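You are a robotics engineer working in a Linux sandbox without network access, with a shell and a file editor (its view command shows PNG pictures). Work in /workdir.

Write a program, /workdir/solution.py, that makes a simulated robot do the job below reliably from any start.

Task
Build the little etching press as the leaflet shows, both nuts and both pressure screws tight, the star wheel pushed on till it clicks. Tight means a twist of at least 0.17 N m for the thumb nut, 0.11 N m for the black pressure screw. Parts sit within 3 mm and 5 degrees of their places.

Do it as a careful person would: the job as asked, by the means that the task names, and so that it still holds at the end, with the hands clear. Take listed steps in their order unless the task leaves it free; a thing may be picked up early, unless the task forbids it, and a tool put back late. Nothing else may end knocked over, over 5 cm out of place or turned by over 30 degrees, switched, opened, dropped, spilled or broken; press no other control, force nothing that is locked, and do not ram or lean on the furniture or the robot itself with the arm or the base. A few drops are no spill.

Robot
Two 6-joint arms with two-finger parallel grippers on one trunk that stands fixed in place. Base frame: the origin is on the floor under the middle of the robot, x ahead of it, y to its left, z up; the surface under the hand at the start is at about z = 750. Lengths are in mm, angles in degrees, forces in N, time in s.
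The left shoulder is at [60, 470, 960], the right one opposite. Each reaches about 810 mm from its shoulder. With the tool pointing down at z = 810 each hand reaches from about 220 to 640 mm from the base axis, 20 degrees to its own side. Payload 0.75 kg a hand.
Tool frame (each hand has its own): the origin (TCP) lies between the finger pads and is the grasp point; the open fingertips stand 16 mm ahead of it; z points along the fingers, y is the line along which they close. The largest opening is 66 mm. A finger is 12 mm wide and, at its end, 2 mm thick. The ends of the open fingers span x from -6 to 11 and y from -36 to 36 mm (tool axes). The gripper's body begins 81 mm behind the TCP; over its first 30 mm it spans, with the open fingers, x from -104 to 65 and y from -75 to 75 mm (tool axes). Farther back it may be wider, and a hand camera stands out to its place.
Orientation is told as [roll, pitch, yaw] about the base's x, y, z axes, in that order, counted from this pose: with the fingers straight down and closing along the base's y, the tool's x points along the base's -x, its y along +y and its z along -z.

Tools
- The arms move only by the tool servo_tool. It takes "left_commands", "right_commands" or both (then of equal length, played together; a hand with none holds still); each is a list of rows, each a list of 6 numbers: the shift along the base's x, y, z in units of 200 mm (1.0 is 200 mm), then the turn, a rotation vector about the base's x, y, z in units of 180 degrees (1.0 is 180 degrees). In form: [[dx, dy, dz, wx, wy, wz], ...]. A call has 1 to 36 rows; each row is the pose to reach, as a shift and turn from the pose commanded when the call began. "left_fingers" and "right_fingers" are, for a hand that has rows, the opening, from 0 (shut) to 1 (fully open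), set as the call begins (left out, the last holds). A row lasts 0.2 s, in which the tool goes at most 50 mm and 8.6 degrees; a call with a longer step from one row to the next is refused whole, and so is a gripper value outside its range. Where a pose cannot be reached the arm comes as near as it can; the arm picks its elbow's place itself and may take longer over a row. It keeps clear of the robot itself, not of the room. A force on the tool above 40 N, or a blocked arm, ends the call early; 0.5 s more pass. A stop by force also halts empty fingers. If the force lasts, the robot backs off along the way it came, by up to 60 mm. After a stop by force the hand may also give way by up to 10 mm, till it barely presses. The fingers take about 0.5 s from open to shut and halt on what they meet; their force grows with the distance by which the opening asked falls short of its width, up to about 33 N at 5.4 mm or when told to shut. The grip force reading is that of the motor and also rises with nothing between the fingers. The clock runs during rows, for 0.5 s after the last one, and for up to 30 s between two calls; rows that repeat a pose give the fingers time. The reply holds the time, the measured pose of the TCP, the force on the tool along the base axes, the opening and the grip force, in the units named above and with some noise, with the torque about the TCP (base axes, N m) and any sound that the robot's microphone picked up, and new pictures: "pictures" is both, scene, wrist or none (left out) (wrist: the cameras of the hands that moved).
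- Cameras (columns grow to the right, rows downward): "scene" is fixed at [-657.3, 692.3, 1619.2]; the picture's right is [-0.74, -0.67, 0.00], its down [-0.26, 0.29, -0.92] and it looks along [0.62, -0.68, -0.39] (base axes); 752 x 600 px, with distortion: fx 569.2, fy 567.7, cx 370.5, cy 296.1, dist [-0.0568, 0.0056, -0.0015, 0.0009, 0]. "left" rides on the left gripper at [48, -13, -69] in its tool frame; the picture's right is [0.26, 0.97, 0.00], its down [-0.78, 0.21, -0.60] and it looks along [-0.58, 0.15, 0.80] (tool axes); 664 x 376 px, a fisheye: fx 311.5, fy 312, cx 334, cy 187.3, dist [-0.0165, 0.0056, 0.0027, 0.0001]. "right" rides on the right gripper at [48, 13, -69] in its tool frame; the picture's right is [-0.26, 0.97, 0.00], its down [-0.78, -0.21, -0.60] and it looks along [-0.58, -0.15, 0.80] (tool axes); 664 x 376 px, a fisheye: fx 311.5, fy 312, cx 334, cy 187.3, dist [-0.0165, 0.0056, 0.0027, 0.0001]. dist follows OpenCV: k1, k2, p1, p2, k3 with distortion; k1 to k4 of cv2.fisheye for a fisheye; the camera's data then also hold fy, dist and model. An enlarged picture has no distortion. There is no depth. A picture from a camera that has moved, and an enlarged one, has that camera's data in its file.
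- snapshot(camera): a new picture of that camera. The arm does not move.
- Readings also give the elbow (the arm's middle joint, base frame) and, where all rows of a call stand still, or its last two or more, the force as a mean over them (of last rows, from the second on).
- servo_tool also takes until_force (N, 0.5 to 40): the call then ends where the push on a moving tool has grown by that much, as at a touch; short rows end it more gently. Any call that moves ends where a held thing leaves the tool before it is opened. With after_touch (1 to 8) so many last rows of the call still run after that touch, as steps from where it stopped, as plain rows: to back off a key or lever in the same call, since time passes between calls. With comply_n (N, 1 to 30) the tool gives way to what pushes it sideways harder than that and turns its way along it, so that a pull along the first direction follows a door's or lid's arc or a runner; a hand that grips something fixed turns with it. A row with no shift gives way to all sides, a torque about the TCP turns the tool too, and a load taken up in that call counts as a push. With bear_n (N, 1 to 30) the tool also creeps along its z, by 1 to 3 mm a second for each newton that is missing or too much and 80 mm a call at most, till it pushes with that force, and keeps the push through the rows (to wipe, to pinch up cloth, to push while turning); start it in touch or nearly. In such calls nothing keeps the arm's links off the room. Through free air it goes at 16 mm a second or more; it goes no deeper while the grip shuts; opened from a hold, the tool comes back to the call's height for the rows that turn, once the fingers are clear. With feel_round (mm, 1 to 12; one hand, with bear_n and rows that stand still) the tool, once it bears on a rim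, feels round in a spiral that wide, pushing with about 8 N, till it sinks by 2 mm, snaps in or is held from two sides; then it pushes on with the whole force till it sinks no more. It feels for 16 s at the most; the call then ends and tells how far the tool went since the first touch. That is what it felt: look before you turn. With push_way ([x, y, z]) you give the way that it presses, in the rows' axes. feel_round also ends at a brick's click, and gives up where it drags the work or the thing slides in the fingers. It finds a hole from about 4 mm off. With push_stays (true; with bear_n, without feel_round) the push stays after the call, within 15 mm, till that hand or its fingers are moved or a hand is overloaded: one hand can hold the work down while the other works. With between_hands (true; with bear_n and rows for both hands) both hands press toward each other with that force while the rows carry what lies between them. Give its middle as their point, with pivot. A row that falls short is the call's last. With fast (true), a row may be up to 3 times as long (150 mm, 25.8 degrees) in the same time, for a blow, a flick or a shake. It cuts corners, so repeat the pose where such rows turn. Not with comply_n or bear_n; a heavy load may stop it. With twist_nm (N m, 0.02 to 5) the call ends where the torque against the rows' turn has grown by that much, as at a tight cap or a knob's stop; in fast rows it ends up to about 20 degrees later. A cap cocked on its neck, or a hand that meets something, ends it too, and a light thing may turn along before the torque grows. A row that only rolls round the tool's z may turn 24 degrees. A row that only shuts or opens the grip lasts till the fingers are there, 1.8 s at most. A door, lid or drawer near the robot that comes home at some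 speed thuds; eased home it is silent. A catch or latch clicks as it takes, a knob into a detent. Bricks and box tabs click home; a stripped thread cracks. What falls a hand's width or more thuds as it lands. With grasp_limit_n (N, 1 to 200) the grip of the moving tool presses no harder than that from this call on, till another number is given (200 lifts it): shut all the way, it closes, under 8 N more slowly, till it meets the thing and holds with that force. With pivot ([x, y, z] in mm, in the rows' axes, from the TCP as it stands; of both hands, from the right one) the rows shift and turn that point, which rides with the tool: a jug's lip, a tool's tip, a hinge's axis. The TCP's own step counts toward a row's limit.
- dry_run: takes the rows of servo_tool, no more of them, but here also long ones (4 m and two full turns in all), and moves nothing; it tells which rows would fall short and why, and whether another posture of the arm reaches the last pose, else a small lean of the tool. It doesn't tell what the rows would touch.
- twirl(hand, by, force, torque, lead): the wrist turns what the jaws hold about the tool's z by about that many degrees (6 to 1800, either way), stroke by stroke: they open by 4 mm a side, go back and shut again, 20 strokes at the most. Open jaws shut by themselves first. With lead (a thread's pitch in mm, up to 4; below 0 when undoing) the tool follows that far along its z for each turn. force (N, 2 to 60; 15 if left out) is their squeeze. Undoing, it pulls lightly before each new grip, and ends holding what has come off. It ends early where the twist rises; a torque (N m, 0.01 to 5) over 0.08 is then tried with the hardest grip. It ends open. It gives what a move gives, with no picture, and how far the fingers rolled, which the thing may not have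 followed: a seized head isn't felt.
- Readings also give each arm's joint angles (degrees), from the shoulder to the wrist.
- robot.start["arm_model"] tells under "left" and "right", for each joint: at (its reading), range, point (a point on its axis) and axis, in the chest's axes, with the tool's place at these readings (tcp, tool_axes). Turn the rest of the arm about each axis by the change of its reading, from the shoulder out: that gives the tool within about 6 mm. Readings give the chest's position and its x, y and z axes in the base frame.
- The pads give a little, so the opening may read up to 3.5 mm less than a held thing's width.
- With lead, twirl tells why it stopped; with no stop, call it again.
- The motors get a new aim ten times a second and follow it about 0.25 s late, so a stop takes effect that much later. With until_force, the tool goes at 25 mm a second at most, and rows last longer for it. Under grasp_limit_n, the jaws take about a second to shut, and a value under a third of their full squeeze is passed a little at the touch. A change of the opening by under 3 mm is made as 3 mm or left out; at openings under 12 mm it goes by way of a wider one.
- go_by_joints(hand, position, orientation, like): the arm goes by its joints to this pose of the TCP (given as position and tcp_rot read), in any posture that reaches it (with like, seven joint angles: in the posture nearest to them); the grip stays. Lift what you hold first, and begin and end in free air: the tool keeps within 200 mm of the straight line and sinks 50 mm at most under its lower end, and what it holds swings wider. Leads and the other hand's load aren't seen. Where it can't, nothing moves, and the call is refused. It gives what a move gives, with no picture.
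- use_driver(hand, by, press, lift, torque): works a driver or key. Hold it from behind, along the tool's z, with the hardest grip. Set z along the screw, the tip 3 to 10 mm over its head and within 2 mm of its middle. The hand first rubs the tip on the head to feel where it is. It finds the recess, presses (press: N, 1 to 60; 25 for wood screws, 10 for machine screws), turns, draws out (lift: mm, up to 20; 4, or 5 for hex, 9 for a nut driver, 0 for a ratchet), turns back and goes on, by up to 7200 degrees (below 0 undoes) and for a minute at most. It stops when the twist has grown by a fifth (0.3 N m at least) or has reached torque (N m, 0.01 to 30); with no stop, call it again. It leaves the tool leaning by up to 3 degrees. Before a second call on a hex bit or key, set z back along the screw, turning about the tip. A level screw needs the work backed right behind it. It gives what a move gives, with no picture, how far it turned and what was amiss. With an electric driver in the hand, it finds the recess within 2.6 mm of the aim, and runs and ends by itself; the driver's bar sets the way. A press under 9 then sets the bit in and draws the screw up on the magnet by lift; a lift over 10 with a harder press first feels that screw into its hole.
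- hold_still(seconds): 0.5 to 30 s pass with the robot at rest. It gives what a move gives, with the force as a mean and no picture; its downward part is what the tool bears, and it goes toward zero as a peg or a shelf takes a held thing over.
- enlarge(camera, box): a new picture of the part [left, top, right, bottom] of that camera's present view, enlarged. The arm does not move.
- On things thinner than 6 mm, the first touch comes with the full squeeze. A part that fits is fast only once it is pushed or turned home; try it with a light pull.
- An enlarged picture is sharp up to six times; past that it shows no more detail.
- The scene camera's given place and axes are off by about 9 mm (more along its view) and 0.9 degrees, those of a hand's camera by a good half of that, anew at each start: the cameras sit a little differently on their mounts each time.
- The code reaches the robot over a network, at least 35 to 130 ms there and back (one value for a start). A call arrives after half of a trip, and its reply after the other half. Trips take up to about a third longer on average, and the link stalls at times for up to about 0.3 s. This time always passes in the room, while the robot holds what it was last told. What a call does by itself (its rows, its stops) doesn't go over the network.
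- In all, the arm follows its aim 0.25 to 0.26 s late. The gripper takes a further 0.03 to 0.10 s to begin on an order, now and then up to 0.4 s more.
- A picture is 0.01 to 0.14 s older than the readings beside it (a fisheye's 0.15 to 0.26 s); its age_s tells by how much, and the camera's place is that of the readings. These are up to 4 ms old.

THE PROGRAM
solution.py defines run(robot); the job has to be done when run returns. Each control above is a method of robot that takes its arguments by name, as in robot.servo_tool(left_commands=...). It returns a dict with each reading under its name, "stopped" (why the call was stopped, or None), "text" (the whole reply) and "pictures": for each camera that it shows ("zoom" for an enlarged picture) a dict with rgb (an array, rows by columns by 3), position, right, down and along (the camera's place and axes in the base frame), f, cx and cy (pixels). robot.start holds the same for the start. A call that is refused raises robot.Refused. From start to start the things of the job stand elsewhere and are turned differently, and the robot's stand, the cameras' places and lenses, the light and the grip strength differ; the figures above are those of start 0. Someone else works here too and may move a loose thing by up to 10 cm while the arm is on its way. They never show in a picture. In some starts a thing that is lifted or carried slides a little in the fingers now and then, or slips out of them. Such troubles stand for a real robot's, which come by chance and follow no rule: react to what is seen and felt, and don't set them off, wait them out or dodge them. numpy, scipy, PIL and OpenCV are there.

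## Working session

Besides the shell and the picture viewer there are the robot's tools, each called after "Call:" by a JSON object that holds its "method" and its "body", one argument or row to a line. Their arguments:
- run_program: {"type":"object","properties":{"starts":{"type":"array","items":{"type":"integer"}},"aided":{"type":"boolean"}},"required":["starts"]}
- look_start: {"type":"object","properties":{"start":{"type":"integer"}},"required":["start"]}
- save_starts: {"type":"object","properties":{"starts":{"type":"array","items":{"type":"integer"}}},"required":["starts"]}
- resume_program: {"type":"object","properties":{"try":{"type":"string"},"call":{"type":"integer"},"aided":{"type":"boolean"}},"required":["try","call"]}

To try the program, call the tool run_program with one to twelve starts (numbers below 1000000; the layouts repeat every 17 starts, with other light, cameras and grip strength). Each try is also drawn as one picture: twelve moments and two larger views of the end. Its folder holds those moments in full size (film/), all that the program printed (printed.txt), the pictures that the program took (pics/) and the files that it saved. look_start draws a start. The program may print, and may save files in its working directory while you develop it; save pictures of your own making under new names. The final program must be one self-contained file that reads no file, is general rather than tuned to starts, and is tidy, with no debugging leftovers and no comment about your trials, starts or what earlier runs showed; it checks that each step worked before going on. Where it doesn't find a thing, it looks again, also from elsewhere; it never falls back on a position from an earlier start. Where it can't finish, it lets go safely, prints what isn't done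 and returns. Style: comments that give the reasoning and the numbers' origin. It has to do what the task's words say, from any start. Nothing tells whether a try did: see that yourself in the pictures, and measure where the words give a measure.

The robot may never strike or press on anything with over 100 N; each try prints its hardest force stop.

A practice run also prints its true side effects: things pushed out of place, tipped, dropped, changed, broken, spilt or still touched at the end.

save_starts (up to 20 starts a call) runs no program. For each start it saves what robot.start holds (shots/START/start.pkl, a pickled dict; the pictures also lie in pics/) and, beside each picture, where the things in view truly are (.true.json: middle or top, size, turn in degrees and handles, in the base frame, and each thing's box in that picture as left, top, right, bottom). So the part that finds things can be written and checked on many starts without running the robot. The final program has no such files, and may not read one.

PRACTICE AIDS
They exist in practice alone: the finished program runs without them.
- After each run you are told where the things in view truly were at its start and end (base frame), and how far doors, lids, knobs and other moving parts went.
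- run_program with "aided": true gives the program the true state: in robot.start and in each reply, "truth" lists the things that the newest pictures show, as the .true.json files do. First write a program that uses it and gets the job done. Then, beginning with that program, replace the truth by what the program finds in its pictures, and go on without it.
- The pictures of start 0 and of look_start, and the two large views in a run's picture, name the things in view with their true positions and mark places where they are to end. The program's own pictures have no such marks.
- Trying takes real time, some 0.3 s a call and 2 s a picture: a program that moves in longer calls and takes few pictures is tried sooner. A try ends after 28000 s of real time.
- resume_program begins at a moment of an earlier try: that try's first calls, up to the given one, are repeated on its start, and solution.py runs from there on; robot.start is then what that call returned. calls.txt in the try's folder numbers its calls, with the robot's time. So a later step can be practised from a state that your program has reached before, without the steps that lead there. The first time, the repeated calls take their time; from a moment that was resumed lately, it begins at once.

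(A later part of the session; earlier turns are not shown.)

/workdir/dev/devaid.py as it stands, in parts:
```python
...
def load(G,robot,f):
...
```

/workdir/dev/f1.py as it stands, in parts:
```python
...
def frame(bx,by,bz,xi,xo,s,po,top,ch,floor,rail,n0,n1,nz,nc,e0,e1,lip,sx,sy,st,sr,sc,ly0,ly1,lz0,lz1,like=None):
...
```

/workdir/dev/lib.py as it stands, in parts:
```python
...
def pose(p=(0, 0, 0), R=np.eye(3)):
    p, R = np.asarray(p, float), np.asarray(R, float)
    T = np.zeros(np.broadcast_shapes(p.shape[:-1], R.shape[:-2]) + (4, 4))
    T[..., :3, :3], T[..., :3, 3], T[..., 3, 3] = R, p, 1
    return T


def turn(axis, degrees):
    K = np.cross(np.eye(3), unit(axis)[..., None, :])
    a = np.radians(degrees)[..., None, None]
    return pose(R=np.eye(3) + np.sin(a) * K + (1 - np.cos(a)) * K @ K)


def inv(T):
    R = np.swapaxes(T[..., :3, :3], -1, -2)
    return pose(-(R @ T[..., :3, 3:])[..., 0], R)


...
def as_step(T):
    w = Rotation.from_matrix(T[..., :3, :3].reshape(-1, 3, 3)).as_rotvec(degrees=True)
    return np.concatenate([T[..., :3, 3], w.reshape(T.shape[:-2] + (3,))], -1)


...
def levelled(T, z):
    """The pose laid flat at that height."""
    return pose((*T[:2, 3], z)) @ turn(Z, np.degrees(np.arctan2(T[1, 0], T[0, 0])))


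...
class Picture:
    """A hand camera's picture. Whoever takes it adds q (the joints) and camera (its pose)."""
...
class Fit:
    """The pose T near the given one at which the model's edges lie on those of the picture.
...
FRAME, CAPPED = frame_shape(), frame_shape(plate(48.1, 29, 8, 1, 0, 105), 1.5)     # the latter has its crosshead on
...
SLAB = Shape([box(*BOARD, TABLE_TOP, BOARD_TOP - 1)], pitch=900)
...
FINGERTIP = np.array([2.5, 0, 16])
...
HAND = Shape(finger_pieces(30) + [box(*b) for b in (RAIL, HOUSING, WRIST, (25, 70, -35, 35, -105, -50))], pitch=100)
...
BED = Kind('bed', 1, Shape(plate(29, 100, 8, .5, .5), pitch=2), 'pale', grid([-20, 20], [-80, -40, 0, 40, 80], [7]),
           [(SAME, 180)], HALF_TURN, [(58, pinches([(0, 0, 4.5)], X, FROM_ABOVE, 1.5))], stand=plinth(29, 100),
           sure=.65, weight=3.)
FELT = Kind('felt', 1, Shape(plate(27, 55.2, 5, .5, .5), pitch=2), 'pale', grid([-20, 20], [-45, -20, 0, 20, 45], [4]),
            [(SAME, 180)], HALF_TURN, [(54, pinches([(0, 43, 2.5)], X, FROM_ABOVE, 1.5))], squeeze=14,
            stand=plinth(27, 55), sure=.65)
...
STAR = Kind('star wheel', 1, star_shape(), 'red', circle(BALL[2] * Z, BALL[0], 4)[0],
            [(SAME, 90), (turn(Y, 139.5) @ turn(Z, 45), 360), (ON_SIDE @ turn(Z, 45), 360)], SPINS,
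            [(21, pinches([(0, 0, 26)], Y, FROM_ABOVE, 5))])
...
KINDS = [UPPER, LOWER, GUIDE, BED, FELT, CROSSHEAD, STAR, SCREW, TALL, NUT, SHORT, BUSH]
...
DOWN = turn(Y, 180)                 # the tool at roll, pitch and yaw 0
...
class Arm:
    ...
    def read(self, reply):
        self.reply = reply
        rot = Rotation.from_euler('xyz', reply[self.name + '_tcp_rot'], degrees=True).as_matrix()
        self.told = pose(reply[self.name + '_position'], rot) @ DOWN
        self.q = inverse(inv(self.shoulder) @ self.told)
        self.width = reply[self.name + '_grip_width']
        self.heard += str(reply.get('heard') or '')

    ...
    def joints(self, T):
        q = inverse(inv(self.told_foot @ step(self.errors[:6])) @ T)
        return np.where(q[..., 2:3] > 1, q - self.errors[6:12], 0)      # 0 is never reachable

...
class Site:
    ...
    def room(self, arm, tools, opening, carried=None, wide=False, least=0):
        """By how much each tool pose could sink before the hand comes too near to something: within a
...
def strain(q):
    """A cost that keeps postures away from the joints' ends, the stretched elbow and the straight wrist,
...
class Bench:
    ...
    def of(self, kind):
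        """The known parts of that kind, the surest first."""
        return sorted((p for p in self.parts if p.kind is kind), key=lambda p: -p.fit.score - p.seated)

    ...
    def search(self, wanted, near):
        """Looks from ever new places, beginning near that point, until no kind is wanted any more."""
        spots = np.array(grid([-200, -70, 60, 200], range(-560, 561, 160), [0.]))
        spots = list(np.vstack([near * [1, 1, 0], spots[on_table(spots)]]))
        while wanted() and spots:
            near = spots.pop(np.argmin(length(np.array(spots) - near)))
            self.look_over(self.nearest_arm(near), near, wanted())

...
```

```bash
cd /workdir/runs; ls 055_start157/pics | head -6; ls 055_start157/pics | wc -l; ls 055_start157/film | head -5; awk '/SAVED felt/{f=1} /SAVED far tall/{f=0} f' 055_start157/notes.txt | grep -v pic | sed -E 's/ +/ /g' | cut -c1-150 | head -36
```

```text
000_left.json
000_left.png
000_right.json
000_right.png
000_scene.json
000_scene.png
768
00_0s.png
01_53s.png
02_138s.png
03_216s.png
04_333s.png
108| SAVED felt 8 517 t 602.0 747.8 MB 235
108| plan long-shafted roller [ -67.17 -203.87 11.48] take [inf 0.] finish [inf 0.] direct [inf 0.] best [inf 0.]
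108| take right long-shafted roller lean 1.9 t 747.8
108| locate long-shafted roller [0.23, 0.62, 0.79, 0.79, 0.79] 0.69 354 moved [-5.73 3.8 -3.2 1.77 1.96 -0.04] at [ -70.68 -199.85 17.46] TRUE [ -70 -
108| near 20 [ 0.46 -0.41 0.06 0.02 0.09 -0.06]
108| locate long-shafted roller [0.75, 0.75, 0.75, 0.75, 0.75] 0.59 314 moved [ 0.54 -0.07 -0.11 -0.09 -0.28 0. ] at [ -70.79 -199.94 16.86] TRUE [ -7
108| near 7 [-1.25 0.13 -1.48 -0.26 -0.3 0.04]
108| at [-0.33 0.02 -0.99 0.01 -0.11 0.01]
108| shut 29.5 30.0 32.8 [-0.24 0.55 -0.81 0.1 -0.22 0.1 ]
108| lifted 26.0 [ 1.38 -0.01 2.31]
109| inspect long-shafted roller 3 0.72 289 slid [-0.3 -0.55 0.03 -0. -0.34 -0.19] w 29.5 at [ -71.7 -200.1 40.59] TRUE [ -72 -200 41] yaw -90.0 tilt 
109| put [0.0] True [ 0.17 -0.17 70.4 ] lean 0.13
109| inspect long-shafted roller 3 0.84 289 slid [ 0.09 -0.03 -0.24 0.02 0.23 0.08] w 29.5 at [ -9.03 3. 133.76] TRUE [ -9 3 133] yaw -90.0 tilt 90
109| track [0.78, 0.78] 311 [-0.38 -0.1 -0.05 -0.04 -0.01 0.07] TRUE none
109| in 53.6 [ 0.29 -1.79 -4.79] [-0.05 0.24 -0.06] [11.5 8.8 -4.2]
109| in 50.6 [ 0.09 -1.52 1.04] [-0.26 0.33 -0.09] [-1.5 -1.2 -6.1]
109| in 48.1 [-0.58 -0.27 -1.72] [-0.03 0.04 -0.02] [11.3 8.2 -3.3]
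109| in 37.6 [1. 0.74 4.19] [ 0.3 -0.55 -0.06] [ 1.8 0.9 -1.7]
109| in 36.6 [0.6 0.82 4.69] [ 0.3 -0.54 0.04] [-0.7 -0.2 -1.7]
109| in 34.6 [0.6 0.92 5.59] [ 0.3 -0.54 0.05] [ 0. 0.2 -1.8]
109| in 15.6 [-2.2 -0.26 0.88] [0.18 0.27 0.18] [-8.6 -5.4 -3.8]
109| in 0.3 [ 1.71 -0.15 4. ] [ 0.23 -0.52 0.18] [-0.3 0.1 -0.9]
109| in -0.7 [0.8 0.44 3.53] [ 0.04 -0.43 0.09] [ 0.7 -0.3 -1.6]
109| in -2.7 [0.99 0.45 5.01] [ 0.14 -0.42 0.09] [ 0.7 -0.2 -1.9]
109| inspect long-shafted roller 3 0.83 237 slid [ 0.16 0.15 -0.34 0.01 0.47 0.06] w 29.5 at [-9.99 0.41 73.12] TRUE [-10 0 72] yaw -90.0 tilt 90
109| track [0.8, 0.8] 439 [-0.15 0.13 0.04 0.01 -0.03 0.01] TRUE none
110| locate long-shafted roller [0.8, 0.8, 0.8, 0.8, 0.8] 0.61 300 moved [-0.28 -0.38 1.03 0.08 0.31 0. ] at [-9.63 -0.24 70.74] TRUE [-9 0 70] yaw -9
110| seated 1.14 0.32
110| SAVED long-shafted roller 9 547 t 602.0 792.0 MB 235
110| plan tall bearing block [-198.65 -280.85 8.58] take [inf 0.] finish [ inf 0.02] direct [ inf 0.03] best [ inf 0.03]
110| plan tall bearing block [-100.83 -24.61 8.34] take [2.64 0.4 ] finish [ inf 0.02] direct [ inf 0.79] best [ inf 0.79]
110| take right tall bearing block lean 7.63 t 792.0
111| locate tall bearing block [0.8, 0.8, 0.8, 0.8, 0.8] 0.73 404 moved [-0.29 -0.25 -0.12 0.04 0.12 -0.2 ] at [-198.28 -280.78 8.46] TRUE [-198 -281 
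111| near 20 [ 1.46 -0.37 0.43 0.16 0.09 0.16]
112| locate tall bearing block [0.78, 0.78, 0.78, 0.78, 0.78] 0.66 493 moved [-0.1 -0.06 -0.18 0. -0.04 0.02] at [-198.16 -280.8 8.28] TRUE [-198 -281
112| near 7 [ 0.53 0.78 0.61 -0.04 0.13 -0.19]
```

```bash
cd /workdir/dev; cat n11.py | head -20; cat > h2.py <<'E'
import pickle,sys,re,cv2,numpy as np
from lib import *
np.set_printoptions(precision=1,suppress=True,linewidth=200)
d=f'/workdir/runs/{sys.argv[1]}/';L=open(d+'notes.txt').read().split('\n');stage={};s=''
for l in L:
    if 'SAVED' in l: s=l.split('SAVED')[1][:22]
    m=re.search(r'pic (\d+)',l)
    if m: stage[int(m[1])]=s
S={k.name:k.shape for k in KINDS};S.update(FRAME=FRAME,CAPPED=CAPPED,SLAB=SLAB)
f=open(d+'fits.pkl','rb')
while 1:
    try: n,tag,sh,T0,T,bl,v,jpg,fg=pickle.load(f)
    except EOFError: break
    if tag!='track' or not any(b=='felt' for b,_ in bl): continue
    if n>int(sys.argv[2]): break
    p=Picture.__new__(Picture);vars(p).update(v);p.rgb=cv2.imdecode(jpg,1);p.kept={};p.fingers=None if fg is None else cv2.imdecode(fg,0)>0
    F=levelled(T,0);out=[]
    for K,z in ((BED,42.4),(FELT,50.4)):
        B=[(S[b],t) for b,t in bl if b!=K.name]+[(S[sh],T)]
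        fit=max((Fit(K.shape,F@pose((x,y,z))@turn(Z,a),p,[3,5,.3,.1,.1,2],2,B) for x in(-3,0,3) for y in(-3,0,3) for a in (0,2)),key=lambda f:f.score)
        out.append(f'{as_step(inv(F)@fit.T)[[0,1,5]]} {fit.score:.2f} {fit.count}')
    print(n,stage[n],*out,as_step(F)[[0,1,5]])
E
PYTHONPATH=.:$PYTHONPATH python h2.py 055_start157 200
```

```text
from n1 import *
import json,glob,time
from PIL import Image
print([ (at(T,STAR.shape.corners)[:,2].argsort()[:6], np.sort(at(T,STAR.shape.corners)[:,2])[:8]) for T,_ in STAR.rests[1:2]])
T=STAR.rests[1][0];print('balls',at(T,circle(9*Z,43.3,4)[0])[:,2]-6.4,'tip',at(T,circle(34.6*Z,10.5,64)[0])[:,2].min(),at(T,circle(36*Z,9.1,64)[0])[:,2].min(),'mid',at(T,STAR.shape.middle))
b=load('/workdir/runs/050_start109/s17.pkl');b.tumbled.add(STAR)
for n,name in ((1431,'right'),(1437,'right'),(1442,'left'),(1443,'left'),(1459,'left')):
    d=json.load(open(f'/workdir/runs/050_start109/pics/{n}_zoom.json'));d['rgb']=np.array(Image.open(f'/workdir/runs/050_start109/pics/{n}_zoom.png').convert('RGB'))
    best=None
    for arm in b.arms:
        arm.width=66
        try:
            p=arm.picture(d,False);t=time.time();part=b.match(STAR,np.array([-137,10,5.]),p,28)
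            print(n,arm.name,part and (part.middle(),part.T[2,:3],round(part.fit.score,2)),round(time.time()-t,1))
        except Exception as e: print(n,arm.name,repr(e))
78  bed 7 460 t 602.0 672 [-0.3  5.9 -0. ] 0.98 59 [ 0.5 -5.3  2.4] 0.01 325 [-0.3  0.4 -0. ]
80  bed 7 460 t 602.0 672 [-0.1 -1.4 -0.2] 0.88 381 [-0.7 -2.   0.5] 0.88 253 [-0.1  0.3 -0. ]
82  bed 7 460 t 602.0 672 [ 0.2 -1.5 -0.3] 0.88 326 [-0.7 -2.   0.6] 0.89 253 [-0.   0.3 -0. ]
84  bed 7 460 t 602.0 672 [ 0.2 -1.5 -0.3] 0.88 322 [-0.7 -2.   0.5] 0.89 253 [-0.   0.3 -0. ]
86  bed 7 460 t 602.0 672 [ 0.1 -1.5 -0.3] 0.87 333 [-0.7 -2.   0.5] 0.89 253 [-0.1  0.3 -0. ]
88  bed 7 460 t 602.0 672 [ 0.2 -1.5 -0.4] 0.89 318 [-0.7 -2.   0.5] 0.89 256 [-0.1  0.2 -0. ]
92  bed 7 460 t 602.0 672 [-0.2  1.  -0.5] 0.80 713 [-1.3  0.1  0.9] 0.78 500 [ 0.1 -0.1 -0. ]
94  bed 7 460 t 602.0 672 [-0.2  1.  -0.6] 0.80 702 [-1.3  0.1  0.9] 0.80 500 [ 0.2 -0.2 -0. ]
100  felt 8 517 t 602.0 74 [-0.3  0.9 -0.5] 0.84 502 [-0.6 -0.7  0.2] 0.67 372 [-0.4 -0.1  0.1]
102  felt 8 517 t 602.0 74 [-0.1  1.  -0.4] 0.79 479 [-0.8 -0.9  0.7] 0.63 252 [-0.2  0.1  0. ]
108  long-shafted roller 9 [-0.5  0.4 -0.7] 0.82 264 [-1.6 -1.   0.4] 0.75 246 [-0.3  0.1  0.1]
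110  long-shafted roller 9 [-0.4  0.4 -0.7] 0.79 240 [-1.6 -0.5  0.5] 0.75 244 [-0.1 -0.   0. ]
116  far tall block 10 575 [-0.2  1.6 -0.8] 0.92 226 [-1.5 -1.3  0.6] 0.63 185 [0.1 0.1 0.1]
118  far tall block 10 575 [-0.1  0.3 -0.6] 0.85 295 [-1.5 -0.9  0.7] 0.75 303 [0.1 0.1 0.1]
124  near tall block 11 60 [ 0.2  1.1 -0.6] 0.89 310 [ 1.3 -1.1  0.7] 0.56 94 [-0.6 -0.2  0.2]
126  near tall block 11 60 [ 0.4  1.4 -0.8] 0.83 508 [-0.8 -0.3  0.4] 0.72 253 [-0.3 -0.4  0.3]
132  crosshead 12 627 t 60 [ 0.3  1.  -0.5] 0.83 392 [-1.3 -0.2  1. ] 0.82 273 [ 0.3 -0.4 -0. ]
134  crosshead 12 627 t 60 [ 0.   1.1 -0.4] 0.85 468 [-1.4 -0.4  0.9] 0.87 268 [ 0.2 -0.3 -0.1]
144  crosshead 12 627 t 60 [ 0.6  1.  -0.5] 0.88 437 [-2.3 -1.2  2.1] 0.72 122 [ 0.2  0.  -0. ]
150  crosshead 12 627 t 60 [ 1.   1.2 -0.5] 0.84 502 [-2.3  0.3  2.2] 0.71 134 [-0.1 -0.1 -0.1]
159  far thumb nut 13 750  [ 1.3  1.6 -0.7] 0.84 265 [-1.4 -2.1  2.3] 0.76 172 [-0.5 -0.8  0. ]
161  far thumb nut 13 750  [ 1.3  1.5 -0.8] 0.86 400 [-1.8 -1.8  2.5] 0.70 206 [-0.2 -0.8  0. ]
171  far thumb nut 13 750  [ 2.   1.2 -0.5] 0.91 216 [-3.1 -0.6  1.9] 0.84 69 [-0.1 -0.7 -0.2]
177  far thumb nut 13 750  [ 2.2  1.4 -0.4] 0.90 218 [-2.5  0.   3. ] 0.81 110 [-0.3 -0.9 -0.1]
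178  near thumb nut 14 889 [ 2.1  1.4 -0.4] 0.89 216 [-3.5 -0.3  1.8] 0.79 115 [-0.3 -0.8 -0.1]
180  near thumb nut 14 889 [ 2.2  1.4 -0.4] 0.90 217 [-2.5  0.   3. ] 0.81 110 [-0.3 -0.8 -0.1]
182  near thumb nut 14 889 [ 2.2  1.4 -0.9] 0.75 425 [-2.2  0.5  3. ] 0.78 274 [-0.6 -0.3  0.1]
186  near thumb nut 14 889 [ 1.5  1.  -1.2] 0.72 387 [-2.5  0.5  2.4] 0.74 342 [-0.4 -0.5  0.2]
188  near thumb nut 14 889 [ 1.5  1.  -1.2] 0.74 394 [-2.6  0.5  2.4] 0.77 343 [-0.5 -0.4  0.2]
194  look at bed and felt  [-3. -3.  0.] 0.00 0 [-3. -3.  0.] 0.00 0 [-0.8 -0.7  0.2]
196  look at bed and felt  [-3. -3.  0.] 0.00 0 [-3. -3.  0.] 0.00 0 [-1.  -1.  -0.3]
```

```bash
cd /workdir/dev; cat > h3.py <<'E'
from n1 import *
import re
for run in ('055_start140','055_start157','055_start136'):
    d=f'/workdir/runs/{run}/';b=load(d+'s18.pkl');star=b.of(STAR)[0]
    f=open(d+'fits.pkl','rb');Q=[]
    while 1:
        try: n,tag,sh,T0,T,bl,v,jpg,fg=pickle.load(f)
        except EOFError: break
        if tag=='inspect' and sh=='star wheel' and abs(T[0,3]+50)<8 and abs(T[1,3])<8: Q.append(v['q'])
    tool=b.arms[1].tool(Q[0]);arm=b.arms[0]
    print(run,len(Q),tool[:3,2],tool[:3,0],tool[:3,3],as_step(b.frame))
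    x,y,spin,lean,roll=np.random.default_rng(0).uniform([-14,-21,-180,0,-180],[12,21,180,72,180],(100000,5)).T
    T=b.frame@pose(np.c_[x,y,113+0*x])@turn(Z,spin)@turn(Y,lean)@turn(Z,roll)@DOWN@pose(-FINGERTIP)
    for site in (b.site(also=[(HAND,tool)]),b.site()):
      for op in (14,8):
        c=0*x;o=[]
        for up in (6,30):
            c+=strain(arm.joints(pose(up*Z)@T));ok=np.isfinite(c);o+=[int(ok.sum())]
            c[ok]+=np.where(site.room(arm,pose(up*Z)@T[ok],op)>0,0,np.inf);ok=np.isfinite(c);o+=[int(ok.sum())]
        k=np.argmin(c+(lean/40)**2);print('  ',op,o,np.array([c[k],x[k],y[k],spin[k],lean[k],roll[k]]))
E
PYTHONPATH=.:$PYTHONPATH python h3.py
```

```text
055_start140 3 [ 0.9 -0.1 -0.4] [0.4 0.2 0.9] [-87.6  -0.5  73.1] [ 0.7  0.1  0.   0.   0.  -0.1]
   14 [3251, 0, 0, 0] [   inf    2.6   -9.7 -165.2    1.2  112.8]
   8 [3251, 0, 0, 0] [   inf    2.6   -9.7 -165.2    1.2  112.8]
   14 [3251, 0, 0, 0] [   inf    2.6   -9.7 -165.2    1.2  112.8]
   8 [3251, 0, 0, 0] [   inf    2.6   -9.7 -165.2    1.2  112.8]
055_start157 9 [ 0.9 -0.1 -0.4] [0.4 0.3 0.9] [-89.2  -1.6  70.4] [-0.5 -0.2  0.   0.   0.  -0.1]
   14 [3354, 0, 0, 0] [   inf    2.6   -9.7 -165.2    1.2  112.8]
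   8 [3354, 0, 0, 0] [   inf    2.6   -9.7 -165.2    1.2  112.8]
   14 [3354, 0, 0, 0] [   inf    2.6   -9.7 -165.2    1.2  112.8]
   8 [3354, 0, 0, 0] [   inf    2.6   -9.7 -165.2    1.2  112.8]
055_start136 1 [ 0.9 -0.1 -0.4] [0.4 0.2 0.9] [-85.6   2.7  70.7] [ 1.6  1.8  0.   0.   0.  -0.2]
   14 [4034, 44, 39, 39] [   0.1    1.8   20.1  115.    50.9 -168.7]
   8 [4034, 259, 223, 223] [   0.    -6.6   15.1  125.7   49.1 -100.5]
   14 [4034, 46, 41, 41] [   0.1    1.8   20.1  115.    50.9 -168.7]
   8 [4034, 320, 279, 279] [  0.    4.   18.7 136.5  48.4  35.4]
```

```bash
cd /workdir; ls; ls src; wc -l src/*; cat src/90_job.py
```

```text
dev
pics
runs
shots
solution.py
src
src_042
src_044
src_047
src_050
src_054
start0
00_doc.py
05_dev.py
10_geometry.py
20_pictures.py
30_models.py
40_arm.py
50_site.py
55_bearings.py
60_search.py
70_plan.py
80_handling.py
85_threads.py
87_star.py
90_job.py
    14 src/00_doc.py
    11 src/05_dev.py
   191 src/10_geometry.py
   240 src/20_pictures.py
   239 src/30_models.py
   287 src/40_arm.py
   174 src/50_site.py
    84 src/55_bearings.py
   296 src/60_search.py
   152 src/70_plan.py
   348 src/80_handling.py
   132 src/85_threads.py
   169 src/87_star.py
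   204 src/90_job.py
  2541 total


# ---------------------------------------------------------------------------------------------
# The job, in the leaflet's order. Heights follow from the models: the slots' floor is at 12 and
# their mouth at 105, the V of a block holds a bearing 16 over its foot, and so on upward.
# ---------------------------------------------------------------------------------------------
def seat(x, y, z, entry, R=SAME, slide=0, **details):
    """Where the hand cannot follow a part to the bottom of its slot, the part may slide the last
    `slide` mm by itself; the less the better. In the slot's very mouth it may also be a little askew,
    which lends the arm a centimetre of reach."""
    home = pose((x, y, z)) @ R
    choices = [(h, 0, 0) for h in np.linspace(slide, 0, int(slide / 2) + 1)]
    if slide > max(entry - 10, 10):
        choices += grid(np.arange(slide, slide - 7, -2), [-3, 0, 3], [-1.2, 0, 1.2])
    h, roll, yaw = np.array(choices, float).T
    poses = pose(np.outer(h, Z) + (x, y, z)) @ turn(X, roll) @ turn(Z, yaw) @ R
    return Places(poses, entry - h, h / 8 + abs(roll) / 4 + abs(yaw), home=home, **details)


BED_HEIGHT = 42.4


def built_in(bench, kind):
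    return next(p for p in bench.parts if p.kind is kind and p.seated)


def gauge(bench, part):
    """How far the bed or felt is off the frame's middle: x, y and yaw. One of its ends has to show, and
    the frame is sighted from the same place, so that the arm's own errors drop out. A fit to under 200
    edge points may have caught on the wrong edge; of such sights the median of three is taken."""
    arm, tried, sights = min(bench.arms, key=lambda arm: length(arm.tool()[:3, 3] - part.middle())), [], []
    for _ in range(7):
        if length(arm.camera()[:3, 3] - part.middle()) < 300 and bench.track_frame(arm, insist=True):
            before = part.T
            if locate(bench, arm, part, 2) and end_score(part.kind.shape, part.fit) > .5:
                x, y, *_, yaw = as_step(inv(bench.frame) @ part.T)
                sights += [(x, y, (yaw + 90) % 180 - 90)] * (5 if part.fit.count > 200 else 1)
                note('  sight', part.kind.name, *sights[-1], part.fit.count)  # DEV
            if len(sights) > 2:
                x, y, yaw = off = np.median(sights, 0)
                part.T = bench.frame @ pose((x, y, part.level)) @ turn(Z, yaw)
                note('  gauge', part.kind.name, *off)  # DEV
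                return off
            part.T = before
        tried.append(arm.camera()[:3, 3])
        view(bench, arm, part, tried)
    raise Trouble(f'the {part.kind.name} cannot be made out')


def shift(bench, part, by):
    """Takes the bed or felt near one end, where the posts leave room for the fingers, and moves it by x, y
    and yaw. The bed rolls; the felt is lifted a little, as it would drag the bed along."""
    kind, width = part.kind, part.kind.widths[0]
    goal = bench.frame @ pose((*by[:2], 2.5 * (kind is FELT))) @ inv(bench.frame) @ part.T @ turn(Z, by[2])
    ends = (43, 48) if kind is FELT else (60, 70, 80)
    grips = pinches(grid([0], np.outer(ends, [-1, 1]).ravel(), [4.5]), X, FROM_ABOVE, 1.5)
    if kind is FELT:        # the fingers' lowest corner stays 2 mm over the bed, which is wider
        grips = pose(np.outer(2 - at(grips, TIP_SKIN)[..., 2].min(1), Z)) @ grips
    site, places = bench.site(part), Places([part.T, goal], entry=0)
    costs = np.array([rate(bench, arm, site, SAME[None], places, grips, np.full(len(grips), width))[0].sum(0)
                      for arm in bench.arms]) + at(grips, FINGERTIP)[:, 2]      # the deeper the grip, the surer
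    if not np.isfinite(costs.min()):
        raise Trouble(f'no hand has room to shift the {kind.name}')
    i, j = np.unravel_index(costs.argmin(), costs.shape)
    arm, before = bench.arms[i], part.T
    bench.trying = arm, part.T @ grips[j]
    grasp(bench, arm, part, grips[j], width)
    try:
        if kind is FELT:
            bring(arm, arm.tool() @ part.grip, 4, Z, .3)
        for _ in range(2 * (length((goal - part.T)[:3, 3]) > 8)):
            here = arm.tool() @ part.grip
            bring(arm, here @ step(.7 * as_step(inv(here) @ goal)), 0, Z, .3)
        settle(arm, goal)
    finally:
        part.T = levelled(arm.tool() @ part.grip, part.level)
        for felt in [p for p in bench.of(FELT) if p.seated and kind is BED]:
            felt.T = part.T @ inv(before) @ felt.T
        let_go(arm, width)
    bench.trying = None


def centre(bench, kinds, mm, degrees, under=None):
    """The bed rolls freely and has 4 mm of room to each side, and nothing guides the felt. This looks
    whether they are that near to the middle of the frame, or of the part under them; if not, it shifts
    the first kind, on which the second rides. Gives how far off they are at last, in mm and degrees."""
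    parts, worst = [built_in(bench, kind) for kind in kinds], (np.inf, np.inf)
    for tries in range(6):
        try:
            middle = gauge(bench, built_in(bench, under)) if under else 0
            offs = np.array([gauge(bench, part) for part in parts]) - middle
            worst, mean = (length(offs[:, :2]).max(), abs(offs[:, 2]).max()), offs.mean(0)
            if np.less(worst, (mm + .1 * tries, degrees)).all() or length(mean) < .9 or tries == 5:
                break
            shift(bench, parts[0], -mean)
        except Trouble:
            recover(bench)
    note('  centred', [k.name for k in kinds], tries, *worst)  # DEV
    return worst


def lay_bed(bench):
    """There is no room for fingers at the middle of a centred bed, so it is put down off centre."""
    install(bench, BED, [seat(0, y, BED_HEIGHT, 84, within=(9, 4)) for y in (-58, -46, 46, 58)]).level = BED_HEIGHT
    if centre(bench, [BED], 1.3, 1.5)[0] > 5:
        raise Trouble('the bed cannot be rolled to the middle')


def lay_felt(bench):
    """Laying the felt may nudge the bed, so the felt is put right on the bed, and then both in the frame."""
    install(bench, FELT, [seat(0, 0, BED_HEIGHT + 9.5, 75, slide=4, within=(9, 8))]).level = BED_HEIGHT + 8
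    centre(bench, [FELT], 1.3, 2, under=BED)
    if centre(bench, [BED, FELT], 1.5, 2.5)[0] > 5:
        raise Trouble('the felt cannot be brought to the middle')


def fit_star(bench):
    shaft = seat(-49.3, 0, 70.2, 20, turn(Y, -90), way=-X, push=20)
    star = install(bench, STAR, [shaft], finish=push_on, rescue=turn_over)
    for bolder in (1, 2, 3, 1, 2):
        if not star.clicked:
            recover(bench)
            with suppress(Trouble):
                push_again(bench, star, shaft.on(bench.frame), bolder)
    if not star.clicked:
        raise Trouble('the star wheel is on its shaft, but has not been heard to click')


def check_bed(bench):
    """Turning the star wheel drives the bed. The task allows 3 mm, and a sight may be off by one."""
    if not np.less(centre(bench, [BED, FELT], 1.6, 3), (3, 5)).all():
        raise Trouble('the bed or the felt is off the middle')


def secure_screw(bench):
    """A screw that lies with its head on the very edge of the board rolls off at the least jolt, and the
    table ends 35 mm farther on. So it is moved to a safe place before anything else is touched."""
    def head(screw):
        return at(screw.T, 42 * Z)

    def teeters(screw):
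        return head(screw)[2] > BOARD_TOP + 9 and near_edge(head(screw), 13)

    for screw in sorted(filter(teeters, bench.of(SCREW)), key=lambda screw: head(screw)[0])[:1]:
        with suppress(Trouble):     # its own step looks for it again
            install(bench, SCREW, [], bushes(bench), part=screw, tries=4)


# Of each pair the far one comes first, as the near one would be in the hand's way. A roller would run
# off the board, so the first guide may change hands in the second one's notches. Nuts and screws are
# given with the height at which they come to bear, and the twist that the task asks for.
STEPS = [('securing the screws', secure_screw),
         ('far short block', install, SHORT, [seat(CHEEK, 0, 12, 93, slide=89)]),
         ('near short block', install, SHORT, [seat(-CHEEK, 0, 12, 93, slide=89)]),
         ('lower roller', install, LOWER, [seat(0, 0, 28, 87, ON_SIDE, 40)]),
         ('right guide roller', install, GUIDE, [seat(0, -NOTCH, 35, 13, ON_SIDE, 2)],
          [pose((0, NOTCH, 35)) @ ON_SIDE]),
         ('left guide roller', install, GUIDE, [seat(0, NOTCH, 35, 13, ON_SIDE, 2)]),
         ('bed', lay_bed),
         ('felt', lay_felt),
         ('long-shafted roller', install, UPPER, [seat(0, 0, 70.4, 44.6, ON_SIDE, 10)]),
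         ('far tall block', install, TALL, [seat(CHEEK, 0, 74.7, 30.6, slide=22)]),
         ('near tall block', install, TALL, [seat(-CHEEK, 0, 74.7, 30.6, slide=22)]),
         ('crosshead', install, CROSSHEAD, [seat(0, 0, 105, 21, slide=2)]),
         ('far thumb nut', fasten, NUT, seat(CHEEK, -STUD, 119.5, 6.5), 113, .17),
         ('near thumb nut', fasten, NUT, seat(-CHEEK, STUD, 119.5, 6.5), 113, .17),
         ('look at bed and felt', centre, [BED, FELT], 2, 3),
         ('far pressure screw', fasten, SCREW, seat(CHEEK, 0, 108, 5, within=(6, 12)), 101.8, .11),
         ('near pressure screw', fasten, SCREW, seat(-CHEEK, 0, 108, 5, within=(6, 12)), 101.8, .11),
         ('star wheel', fit_star),
         ('last look at bed and felt', check_bed)]


def clear_off(bench):
    """Leaves the hands empty and away from the press."""
    for arm in bench.arms:
        for _ in range(3):
            try:
                if arm.held:
                    install(bench, arm.held.kind, [], part=arm.held, tries=3)
                park(arm, bench.site())
                break
            except Trouble:
                recover(bench)
        if arm.held:
            print(f'The {arm.name} hand keeps the {arm.held.kind.name}, as it finds no safe place for it.')


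def run(robot):
    bench, steps = Bench(robot), list(STEPS)
    import sys; sys.path.insert(0, '/workdir/dev'); import devaid; bench = Bench(devaid.Proxy(robot))  # DEV
    try:
        bench.get_bearings()
        bench.survey()
        note('SAVED', 0, devaid.save(bench, 's0'), [(p.kind.name, p.middle().astype(int).tolist(), round(float(p.fit.score), 2)) for p in bench.parts])  # DEV
        while steps:
            _, action, *details = steps[0]
            action(bench, *details)
            steps.pop(0)
            note('SAVED', _, len(STEPS) - len(steps), devaid.save(bench, 's%d' % (len(STEPS) - len(steps))), 't', bench.arms[0].reply['t'], bench.arms[1].reply['t'], 'MB', devaid.memory())  # DEV
        print('The press is built.')
    except (Trouble, Hopeless) as trouble:
        print(f'Stopped, as {trouble}. Not done:', ', '.join(step[0] for step in steps))
    clear_off(bench)
```

```bash
cd /workdir; cat src/87_star.py; cat dev/h3.py
```

```text
# ---------------------------------------------------------------------------------------------
# The star wheel. It slides onto its shaft freely, up to a detent 2 mm short of home that takes some
# 20 N. A sideways force jams it, and the soft arm cannot push without one; so it is rocked over the
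# detent while it is pushed, as one walks a tight knob onto its spindle.
# ---------------------------------------------------------------------------------------------
def hold_down(bench, arm, site):
    """Presses the frame onto the board, with the shut fingers on the crosshead, 8 mm or more from its
    edge. The screws' heads and the other hand leave few poses for that, so very many are drawn."""
    lows, highs = [-14, -21, -180, 0, -180], [12, 21, 180, 64, 180]
    x, y, spin, lean, roll = np.random.default_rng(0).uniform(lows, highs, (100000, 5)).T
    tips = bench.frame @ pose(np.c_[x, y, 113 + 0 * x])
    tools = tips @ turn(Z, spin) @ turn(Y, lean) @ turn(Z, roll) @ DOWN @ pose(-FINGERTIP)
    costs = (lean / 40) ** 2 + abs(tools[:, 2, 1]) + (y / 22) ** 4
    arm.set_fingers(0, grasp_limit_n=10)
    for up in (6, 30):
        costs += strain(arm.joints(pose(up * Z) @ tools))
        ok = np.isfinite(costs)
        costs[ok] += np.where(site.room(arm, pose(up * Z) @ tools[ok], 14) > 0, 0, np.inf)
    note('hold', np.isfinite(costs).sum(), costs.min(), lean[costs.argmin()])  # DEV
    for i in np.argsort(costs)[:8]:
        if np.isfinite(costs[i]) and travel(arm, site, arm.joints(pose(30 * Z) @ tools[i])):
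            arm.glide(pose(8 * Z) @ tools[i])
            note('holding', x[i], y[i], lean[i])  # DEV
            for force in (0, 6, 14, 22):
                arm.glide(tools[i], 3, learn=0, push=-force * Z)
            return True
    return False


def ease_off(arm, site):
    """Ends the hold by steps. Where the other arm has been blocked, the push may be gone already, and
    the hand then rises from the first step on."""
    here = arm.tool()
    for force, up in ((14, 0), (6, 0), (0, 0), (0, 30)):
        arm.glide(pose(up * Z) @ here, learn=0, push=-force * Z)
        if (arm.tool() - here)[2, 3] > up + 12:
            arm.forget_aim()
            break
    park(arm, site)


def straightest(arm, way, force):
    """A push of that force. The arm counts as blocked when it is 80 mm off its aim, which a straight
    push may reach at 16 N; it is far stiffer along its reach, so the push leans that way as needed."""
    here = arm.shoulder @ forward(arm.q)
    for side in sorted(range(-16, 17), key=abs):
        push = side * np.cross(Z, way) - force * way
        if length((arm.aims(arm.q[None], push)[0][0] - here)[:3, 3]) < 68:
            return push
    return straightest(arm, way, force - 2)


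def rock(arm, goal, way, force, degrees):
    """Pushes the star wheel and swings its hub twice round a cone about the middle of its bore."""
    out, push, phase = gap(arm, goal, way) - 1, straightest(arm, way, force), np.linspace(0, 1, 30)
    for share in (.5, 1):
        bring(arm, goal, out, way, rest=1, push=share * push)
    tilts = degrees * np.minimum(1, 6 * np.minimum(phase, 1 - phase))[:, None] * at(turn(Z, 720 * phase), X)
    hubs = pose(out * way) @ goal @ pose(8 * Z) @ step(np.c_[0 * tilts, tilts]) @ pose(-8 * Z)
    arm.trace(hubs @ inv(arm.held.grip), learn=0, push=push)
    note('    rocked', push, degrees, gap(arm, goal, way), arm.heard, arm.width, np.array(arm.reply[arm.name + '_wrist_force']))  # DEV
    bring(arm, goal, gap(arm, goal, way), way)


def slide_on(arm, goal, entry, way):
    """Slides the hub onto the shaft in steps of 3 mm; where it catches, it feels round and then rocks."""
    come_near(arm, goal, entry, way)
    bring(arm, goal, entry - 4, way)
    halts = 0
    while gap(arm, goal, way) > 2.5:
        out = gap(arm, goal, way)
        bring(arm, goal, out - 3, way, push=-(1 + halts / 2) * way)
        if gap(arm, goal, way) > out - .7:
            halts += 1
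            if out < 5:
                return
            if halts > 7:
                raise Trouble('the star wheel does not go onto its shaft')
            if halts in (2, 4):
                feel_round(arm, goal, out - 6, way)
            elif halts > 4:
                rock(arm, goal, way, 5, 2)


def press_home(bench, arm, goal, way, bolder=0):
    """Pushes ever harder till the star wheel clicks or the fingers have crept too far on its hub, and
    lets go. Past 18 N the frame would slide or tip, so the other hand holds it down."""
    star, other, first = arm.held, bench.arms[arm is bench.arms[0]], arm.held.grip
    site = bench.site(also=[(HAND, arm.tool()), (STAR.shape, star.T)])
    arm.heard, holding = '', True
    try:
        holding = hold_down(bench, other, site)
        for force, degrees in [(20, 2), (24, 2), (24, 4), (28, 2), (28, 4), (30, 5)][bolder:]:
            rock(arm, goal, way, *((force, degrees) if holding else (force * .6, degrees + 1.5)))
            if arm.has_clicked():
                break
            inspect(bench, arm)
            if length(at(inv(star.grip), FINGERTIP) - at(inv(first), FINGERTIP)) > 7:
                break
    except Trouble:
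        with suppress(Trouble):
            bring(arm, goal, gap(arm, goal, way), way)
    star.seated, star.clicked = True, arm.has_clicked()
    with suppress(Trouble):
        if holding:
            ease_off(other, site)
    let_go(arm, star.width)
    locate(bench, arm, star, 2)


def push_on(bench, arm, places, goal, entry):
    try:
        slide_on(arm, goal, entry, places.way)
        inspect(bench, arm)
        if gap(arm, goal, places.way) > 6:
            raise Trouble('the star wheel has slid in the fingers instead of going on')
    except Trouble:
        bring(arm, goal, entry + 14, places.way, rest=4)
        raise
    with suppress(Trouble):
        press_home(bench, arm, goal, places.way)
    return True


def push_again(bench, star, seat, bolder):
    """Takes a fresh grip on the star wheel where it sits on its shaft, and pushes again."""
    site, here = bench.site(star), Places(star.T, 0, way=seat.way, home=seat.home, push=seat.push)
    rates = [rate(bench, arm, site, SPINS, here, STAR.grips, STAR.widths) for arm in bench.arms]
    costs, tools = map(np.vstack, zip(*rates))
    i, j = np.unravel_index(costs.argmin(), costs.shape)
    if not np.isfinite(costs[i, j]):
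        raise Trouble('no hand has room to push the star wheel')
    bench.trying = arm, tool = bench.arms[i], tools[i, j]
    grasp(bench, arm, star, inv(star.T) @ tool, STAR.widths[j])
    press_home(bench, arm, arm.tool() @ star.grip, seat.way, bolder)


def turn_over(bench, star):
    """A star wheel that has fallen may lie bore up, where no hand can take its hub. So it is taken by one
    ball, stood on the opposite one, and laid down in an arc about that. The hand keeps the lean that
    holds the wheel at 50 degrees: before and after, the ball turns between the pads if it has to."""
    site, quarters, angles = bench.site(star), turn(Z, np.arange(0, 360, 90)), np.arange(90, 9, -5)
    skews = step(np.c_[np.zeros((9, 3)), grid([-25, 0, 25], [0], [-25, 0, 25])])
    grips = np.vstack(pose(BALL) @ skews[:, None] @ pinches([(0, 0, 0)], Y, range(85, 126, 10), 5))
    widths = np.full(len(grips), 12.8)
    flat = (np.array(free_poses(site, STAR, star.middle()))[:, None] @ quarters).reshape(-1, 1, 4, 4)
    swings = turn(Y, -angles) @ pose(2 * BALL[0] * X) @ turn(Y, angles - 50)
    arcs = flat @ pose((-BALL[0], 0, 6.4)) @ swings @ pose(-BALL)
    takes = [rate(bench, arm, site, quarters, Places(star.T), grips, widths, 3) for arm in bench.arms]
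    lays = [sum(rate(bench, arm, site, SAME[None], Places(arcs[:, n]), grips, widths)[0] for n in (0, 8, 16))
            for arm in bench.arms]
    costs = np.array([cost for cost, _ in takes]) + lays + 40 * (1 - abs(grips[:, 1, 1]))      # least skew first
    i, k, j = np.unravel_index(costs.argmin(), costs.shape)
    note('turn over', costs.min((1, 2)), [t[0].min() for t in takes], j, arcs[k, -1, :3, 3])  # DEV
    if np.isfinite(costs[i, k, j]):
        bench.trying = arm, tool = bench.arms[i], takes[i][1][0, j]
        star.T, path = tool @ inv(grips[j]), arcs[k] @ grips[j]
        grasp(bench, arm, star, grips[j], widths[j])
        try:
            arm.glide(pose(20 * Z) @ arm.tool())
            if travel(arm, site, arm.joints(pose(10 * Z) @ path[0])):
                arm.trace(path, learn=0)
        finally:
            star.T = arm.tool() @ star.grip
            bench.lose(star)
            let_go(arm, widths[j])
    bench.lose(star)
from n1 import *
import re
for run in ('055_start140','055_start157','055_start136'):
    d=f'/workdir/runs/{run}/';b=load(d+'s18.pkl');star=b.of(STAR)[0]
    f=open(d+'fits.pkl','rb');Q=[]
    while 1:
        try: n,tag,sh,T0,T,bl,v,jpg,fg=pickle.load(f)
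        except EOFError: break
        if tag=='inspect' and sh=='star wheel' and abs(T[0,3]+50)<8 and abs(T[1,3])<8: Q.append(v['q'])
    tool=b.arms[1].tool(Q[0]);arm=b.arms[0]
    print(run,len(Q),tool[:3,2],tool[:3,0],tool[:3,3],as_step(b.frame))
    x,y,spin,lean,roll=np.random.default_rng(0).uniform([-14,-21,-180,0,-180],[12,21,180,72,180],(100000,5)).T
    T=b.frame@pose(np.c_[x,y,113+0*x])@turn(Z,spin)@turn(Y,lean)@turn(Z,roll)@DOWN@pose(-FINGERTIP)
    for site in (b.site(also=[(HAND,tool)]),b.site()):
      for op in (14,8):
        c=0*x;o=[]
        for up in (6,30):
            c+=strain(arm.joints(pose(up*Z)@T));ok=np.isfinite(c);o+=[int(ok.sum())]
            c[ok]+=np.where(site.room(arm,pose(up*Z)@T[ok],op)>0,0,np.inf);ok=np.isfinite(c);o+=[int(ok.sum())]
        k=np.argmin(c+(lean/40)**2);print('  ',op,o,np.array([c[k],x[k],y[k],spin[k],lean[k],roll[k]]))
```

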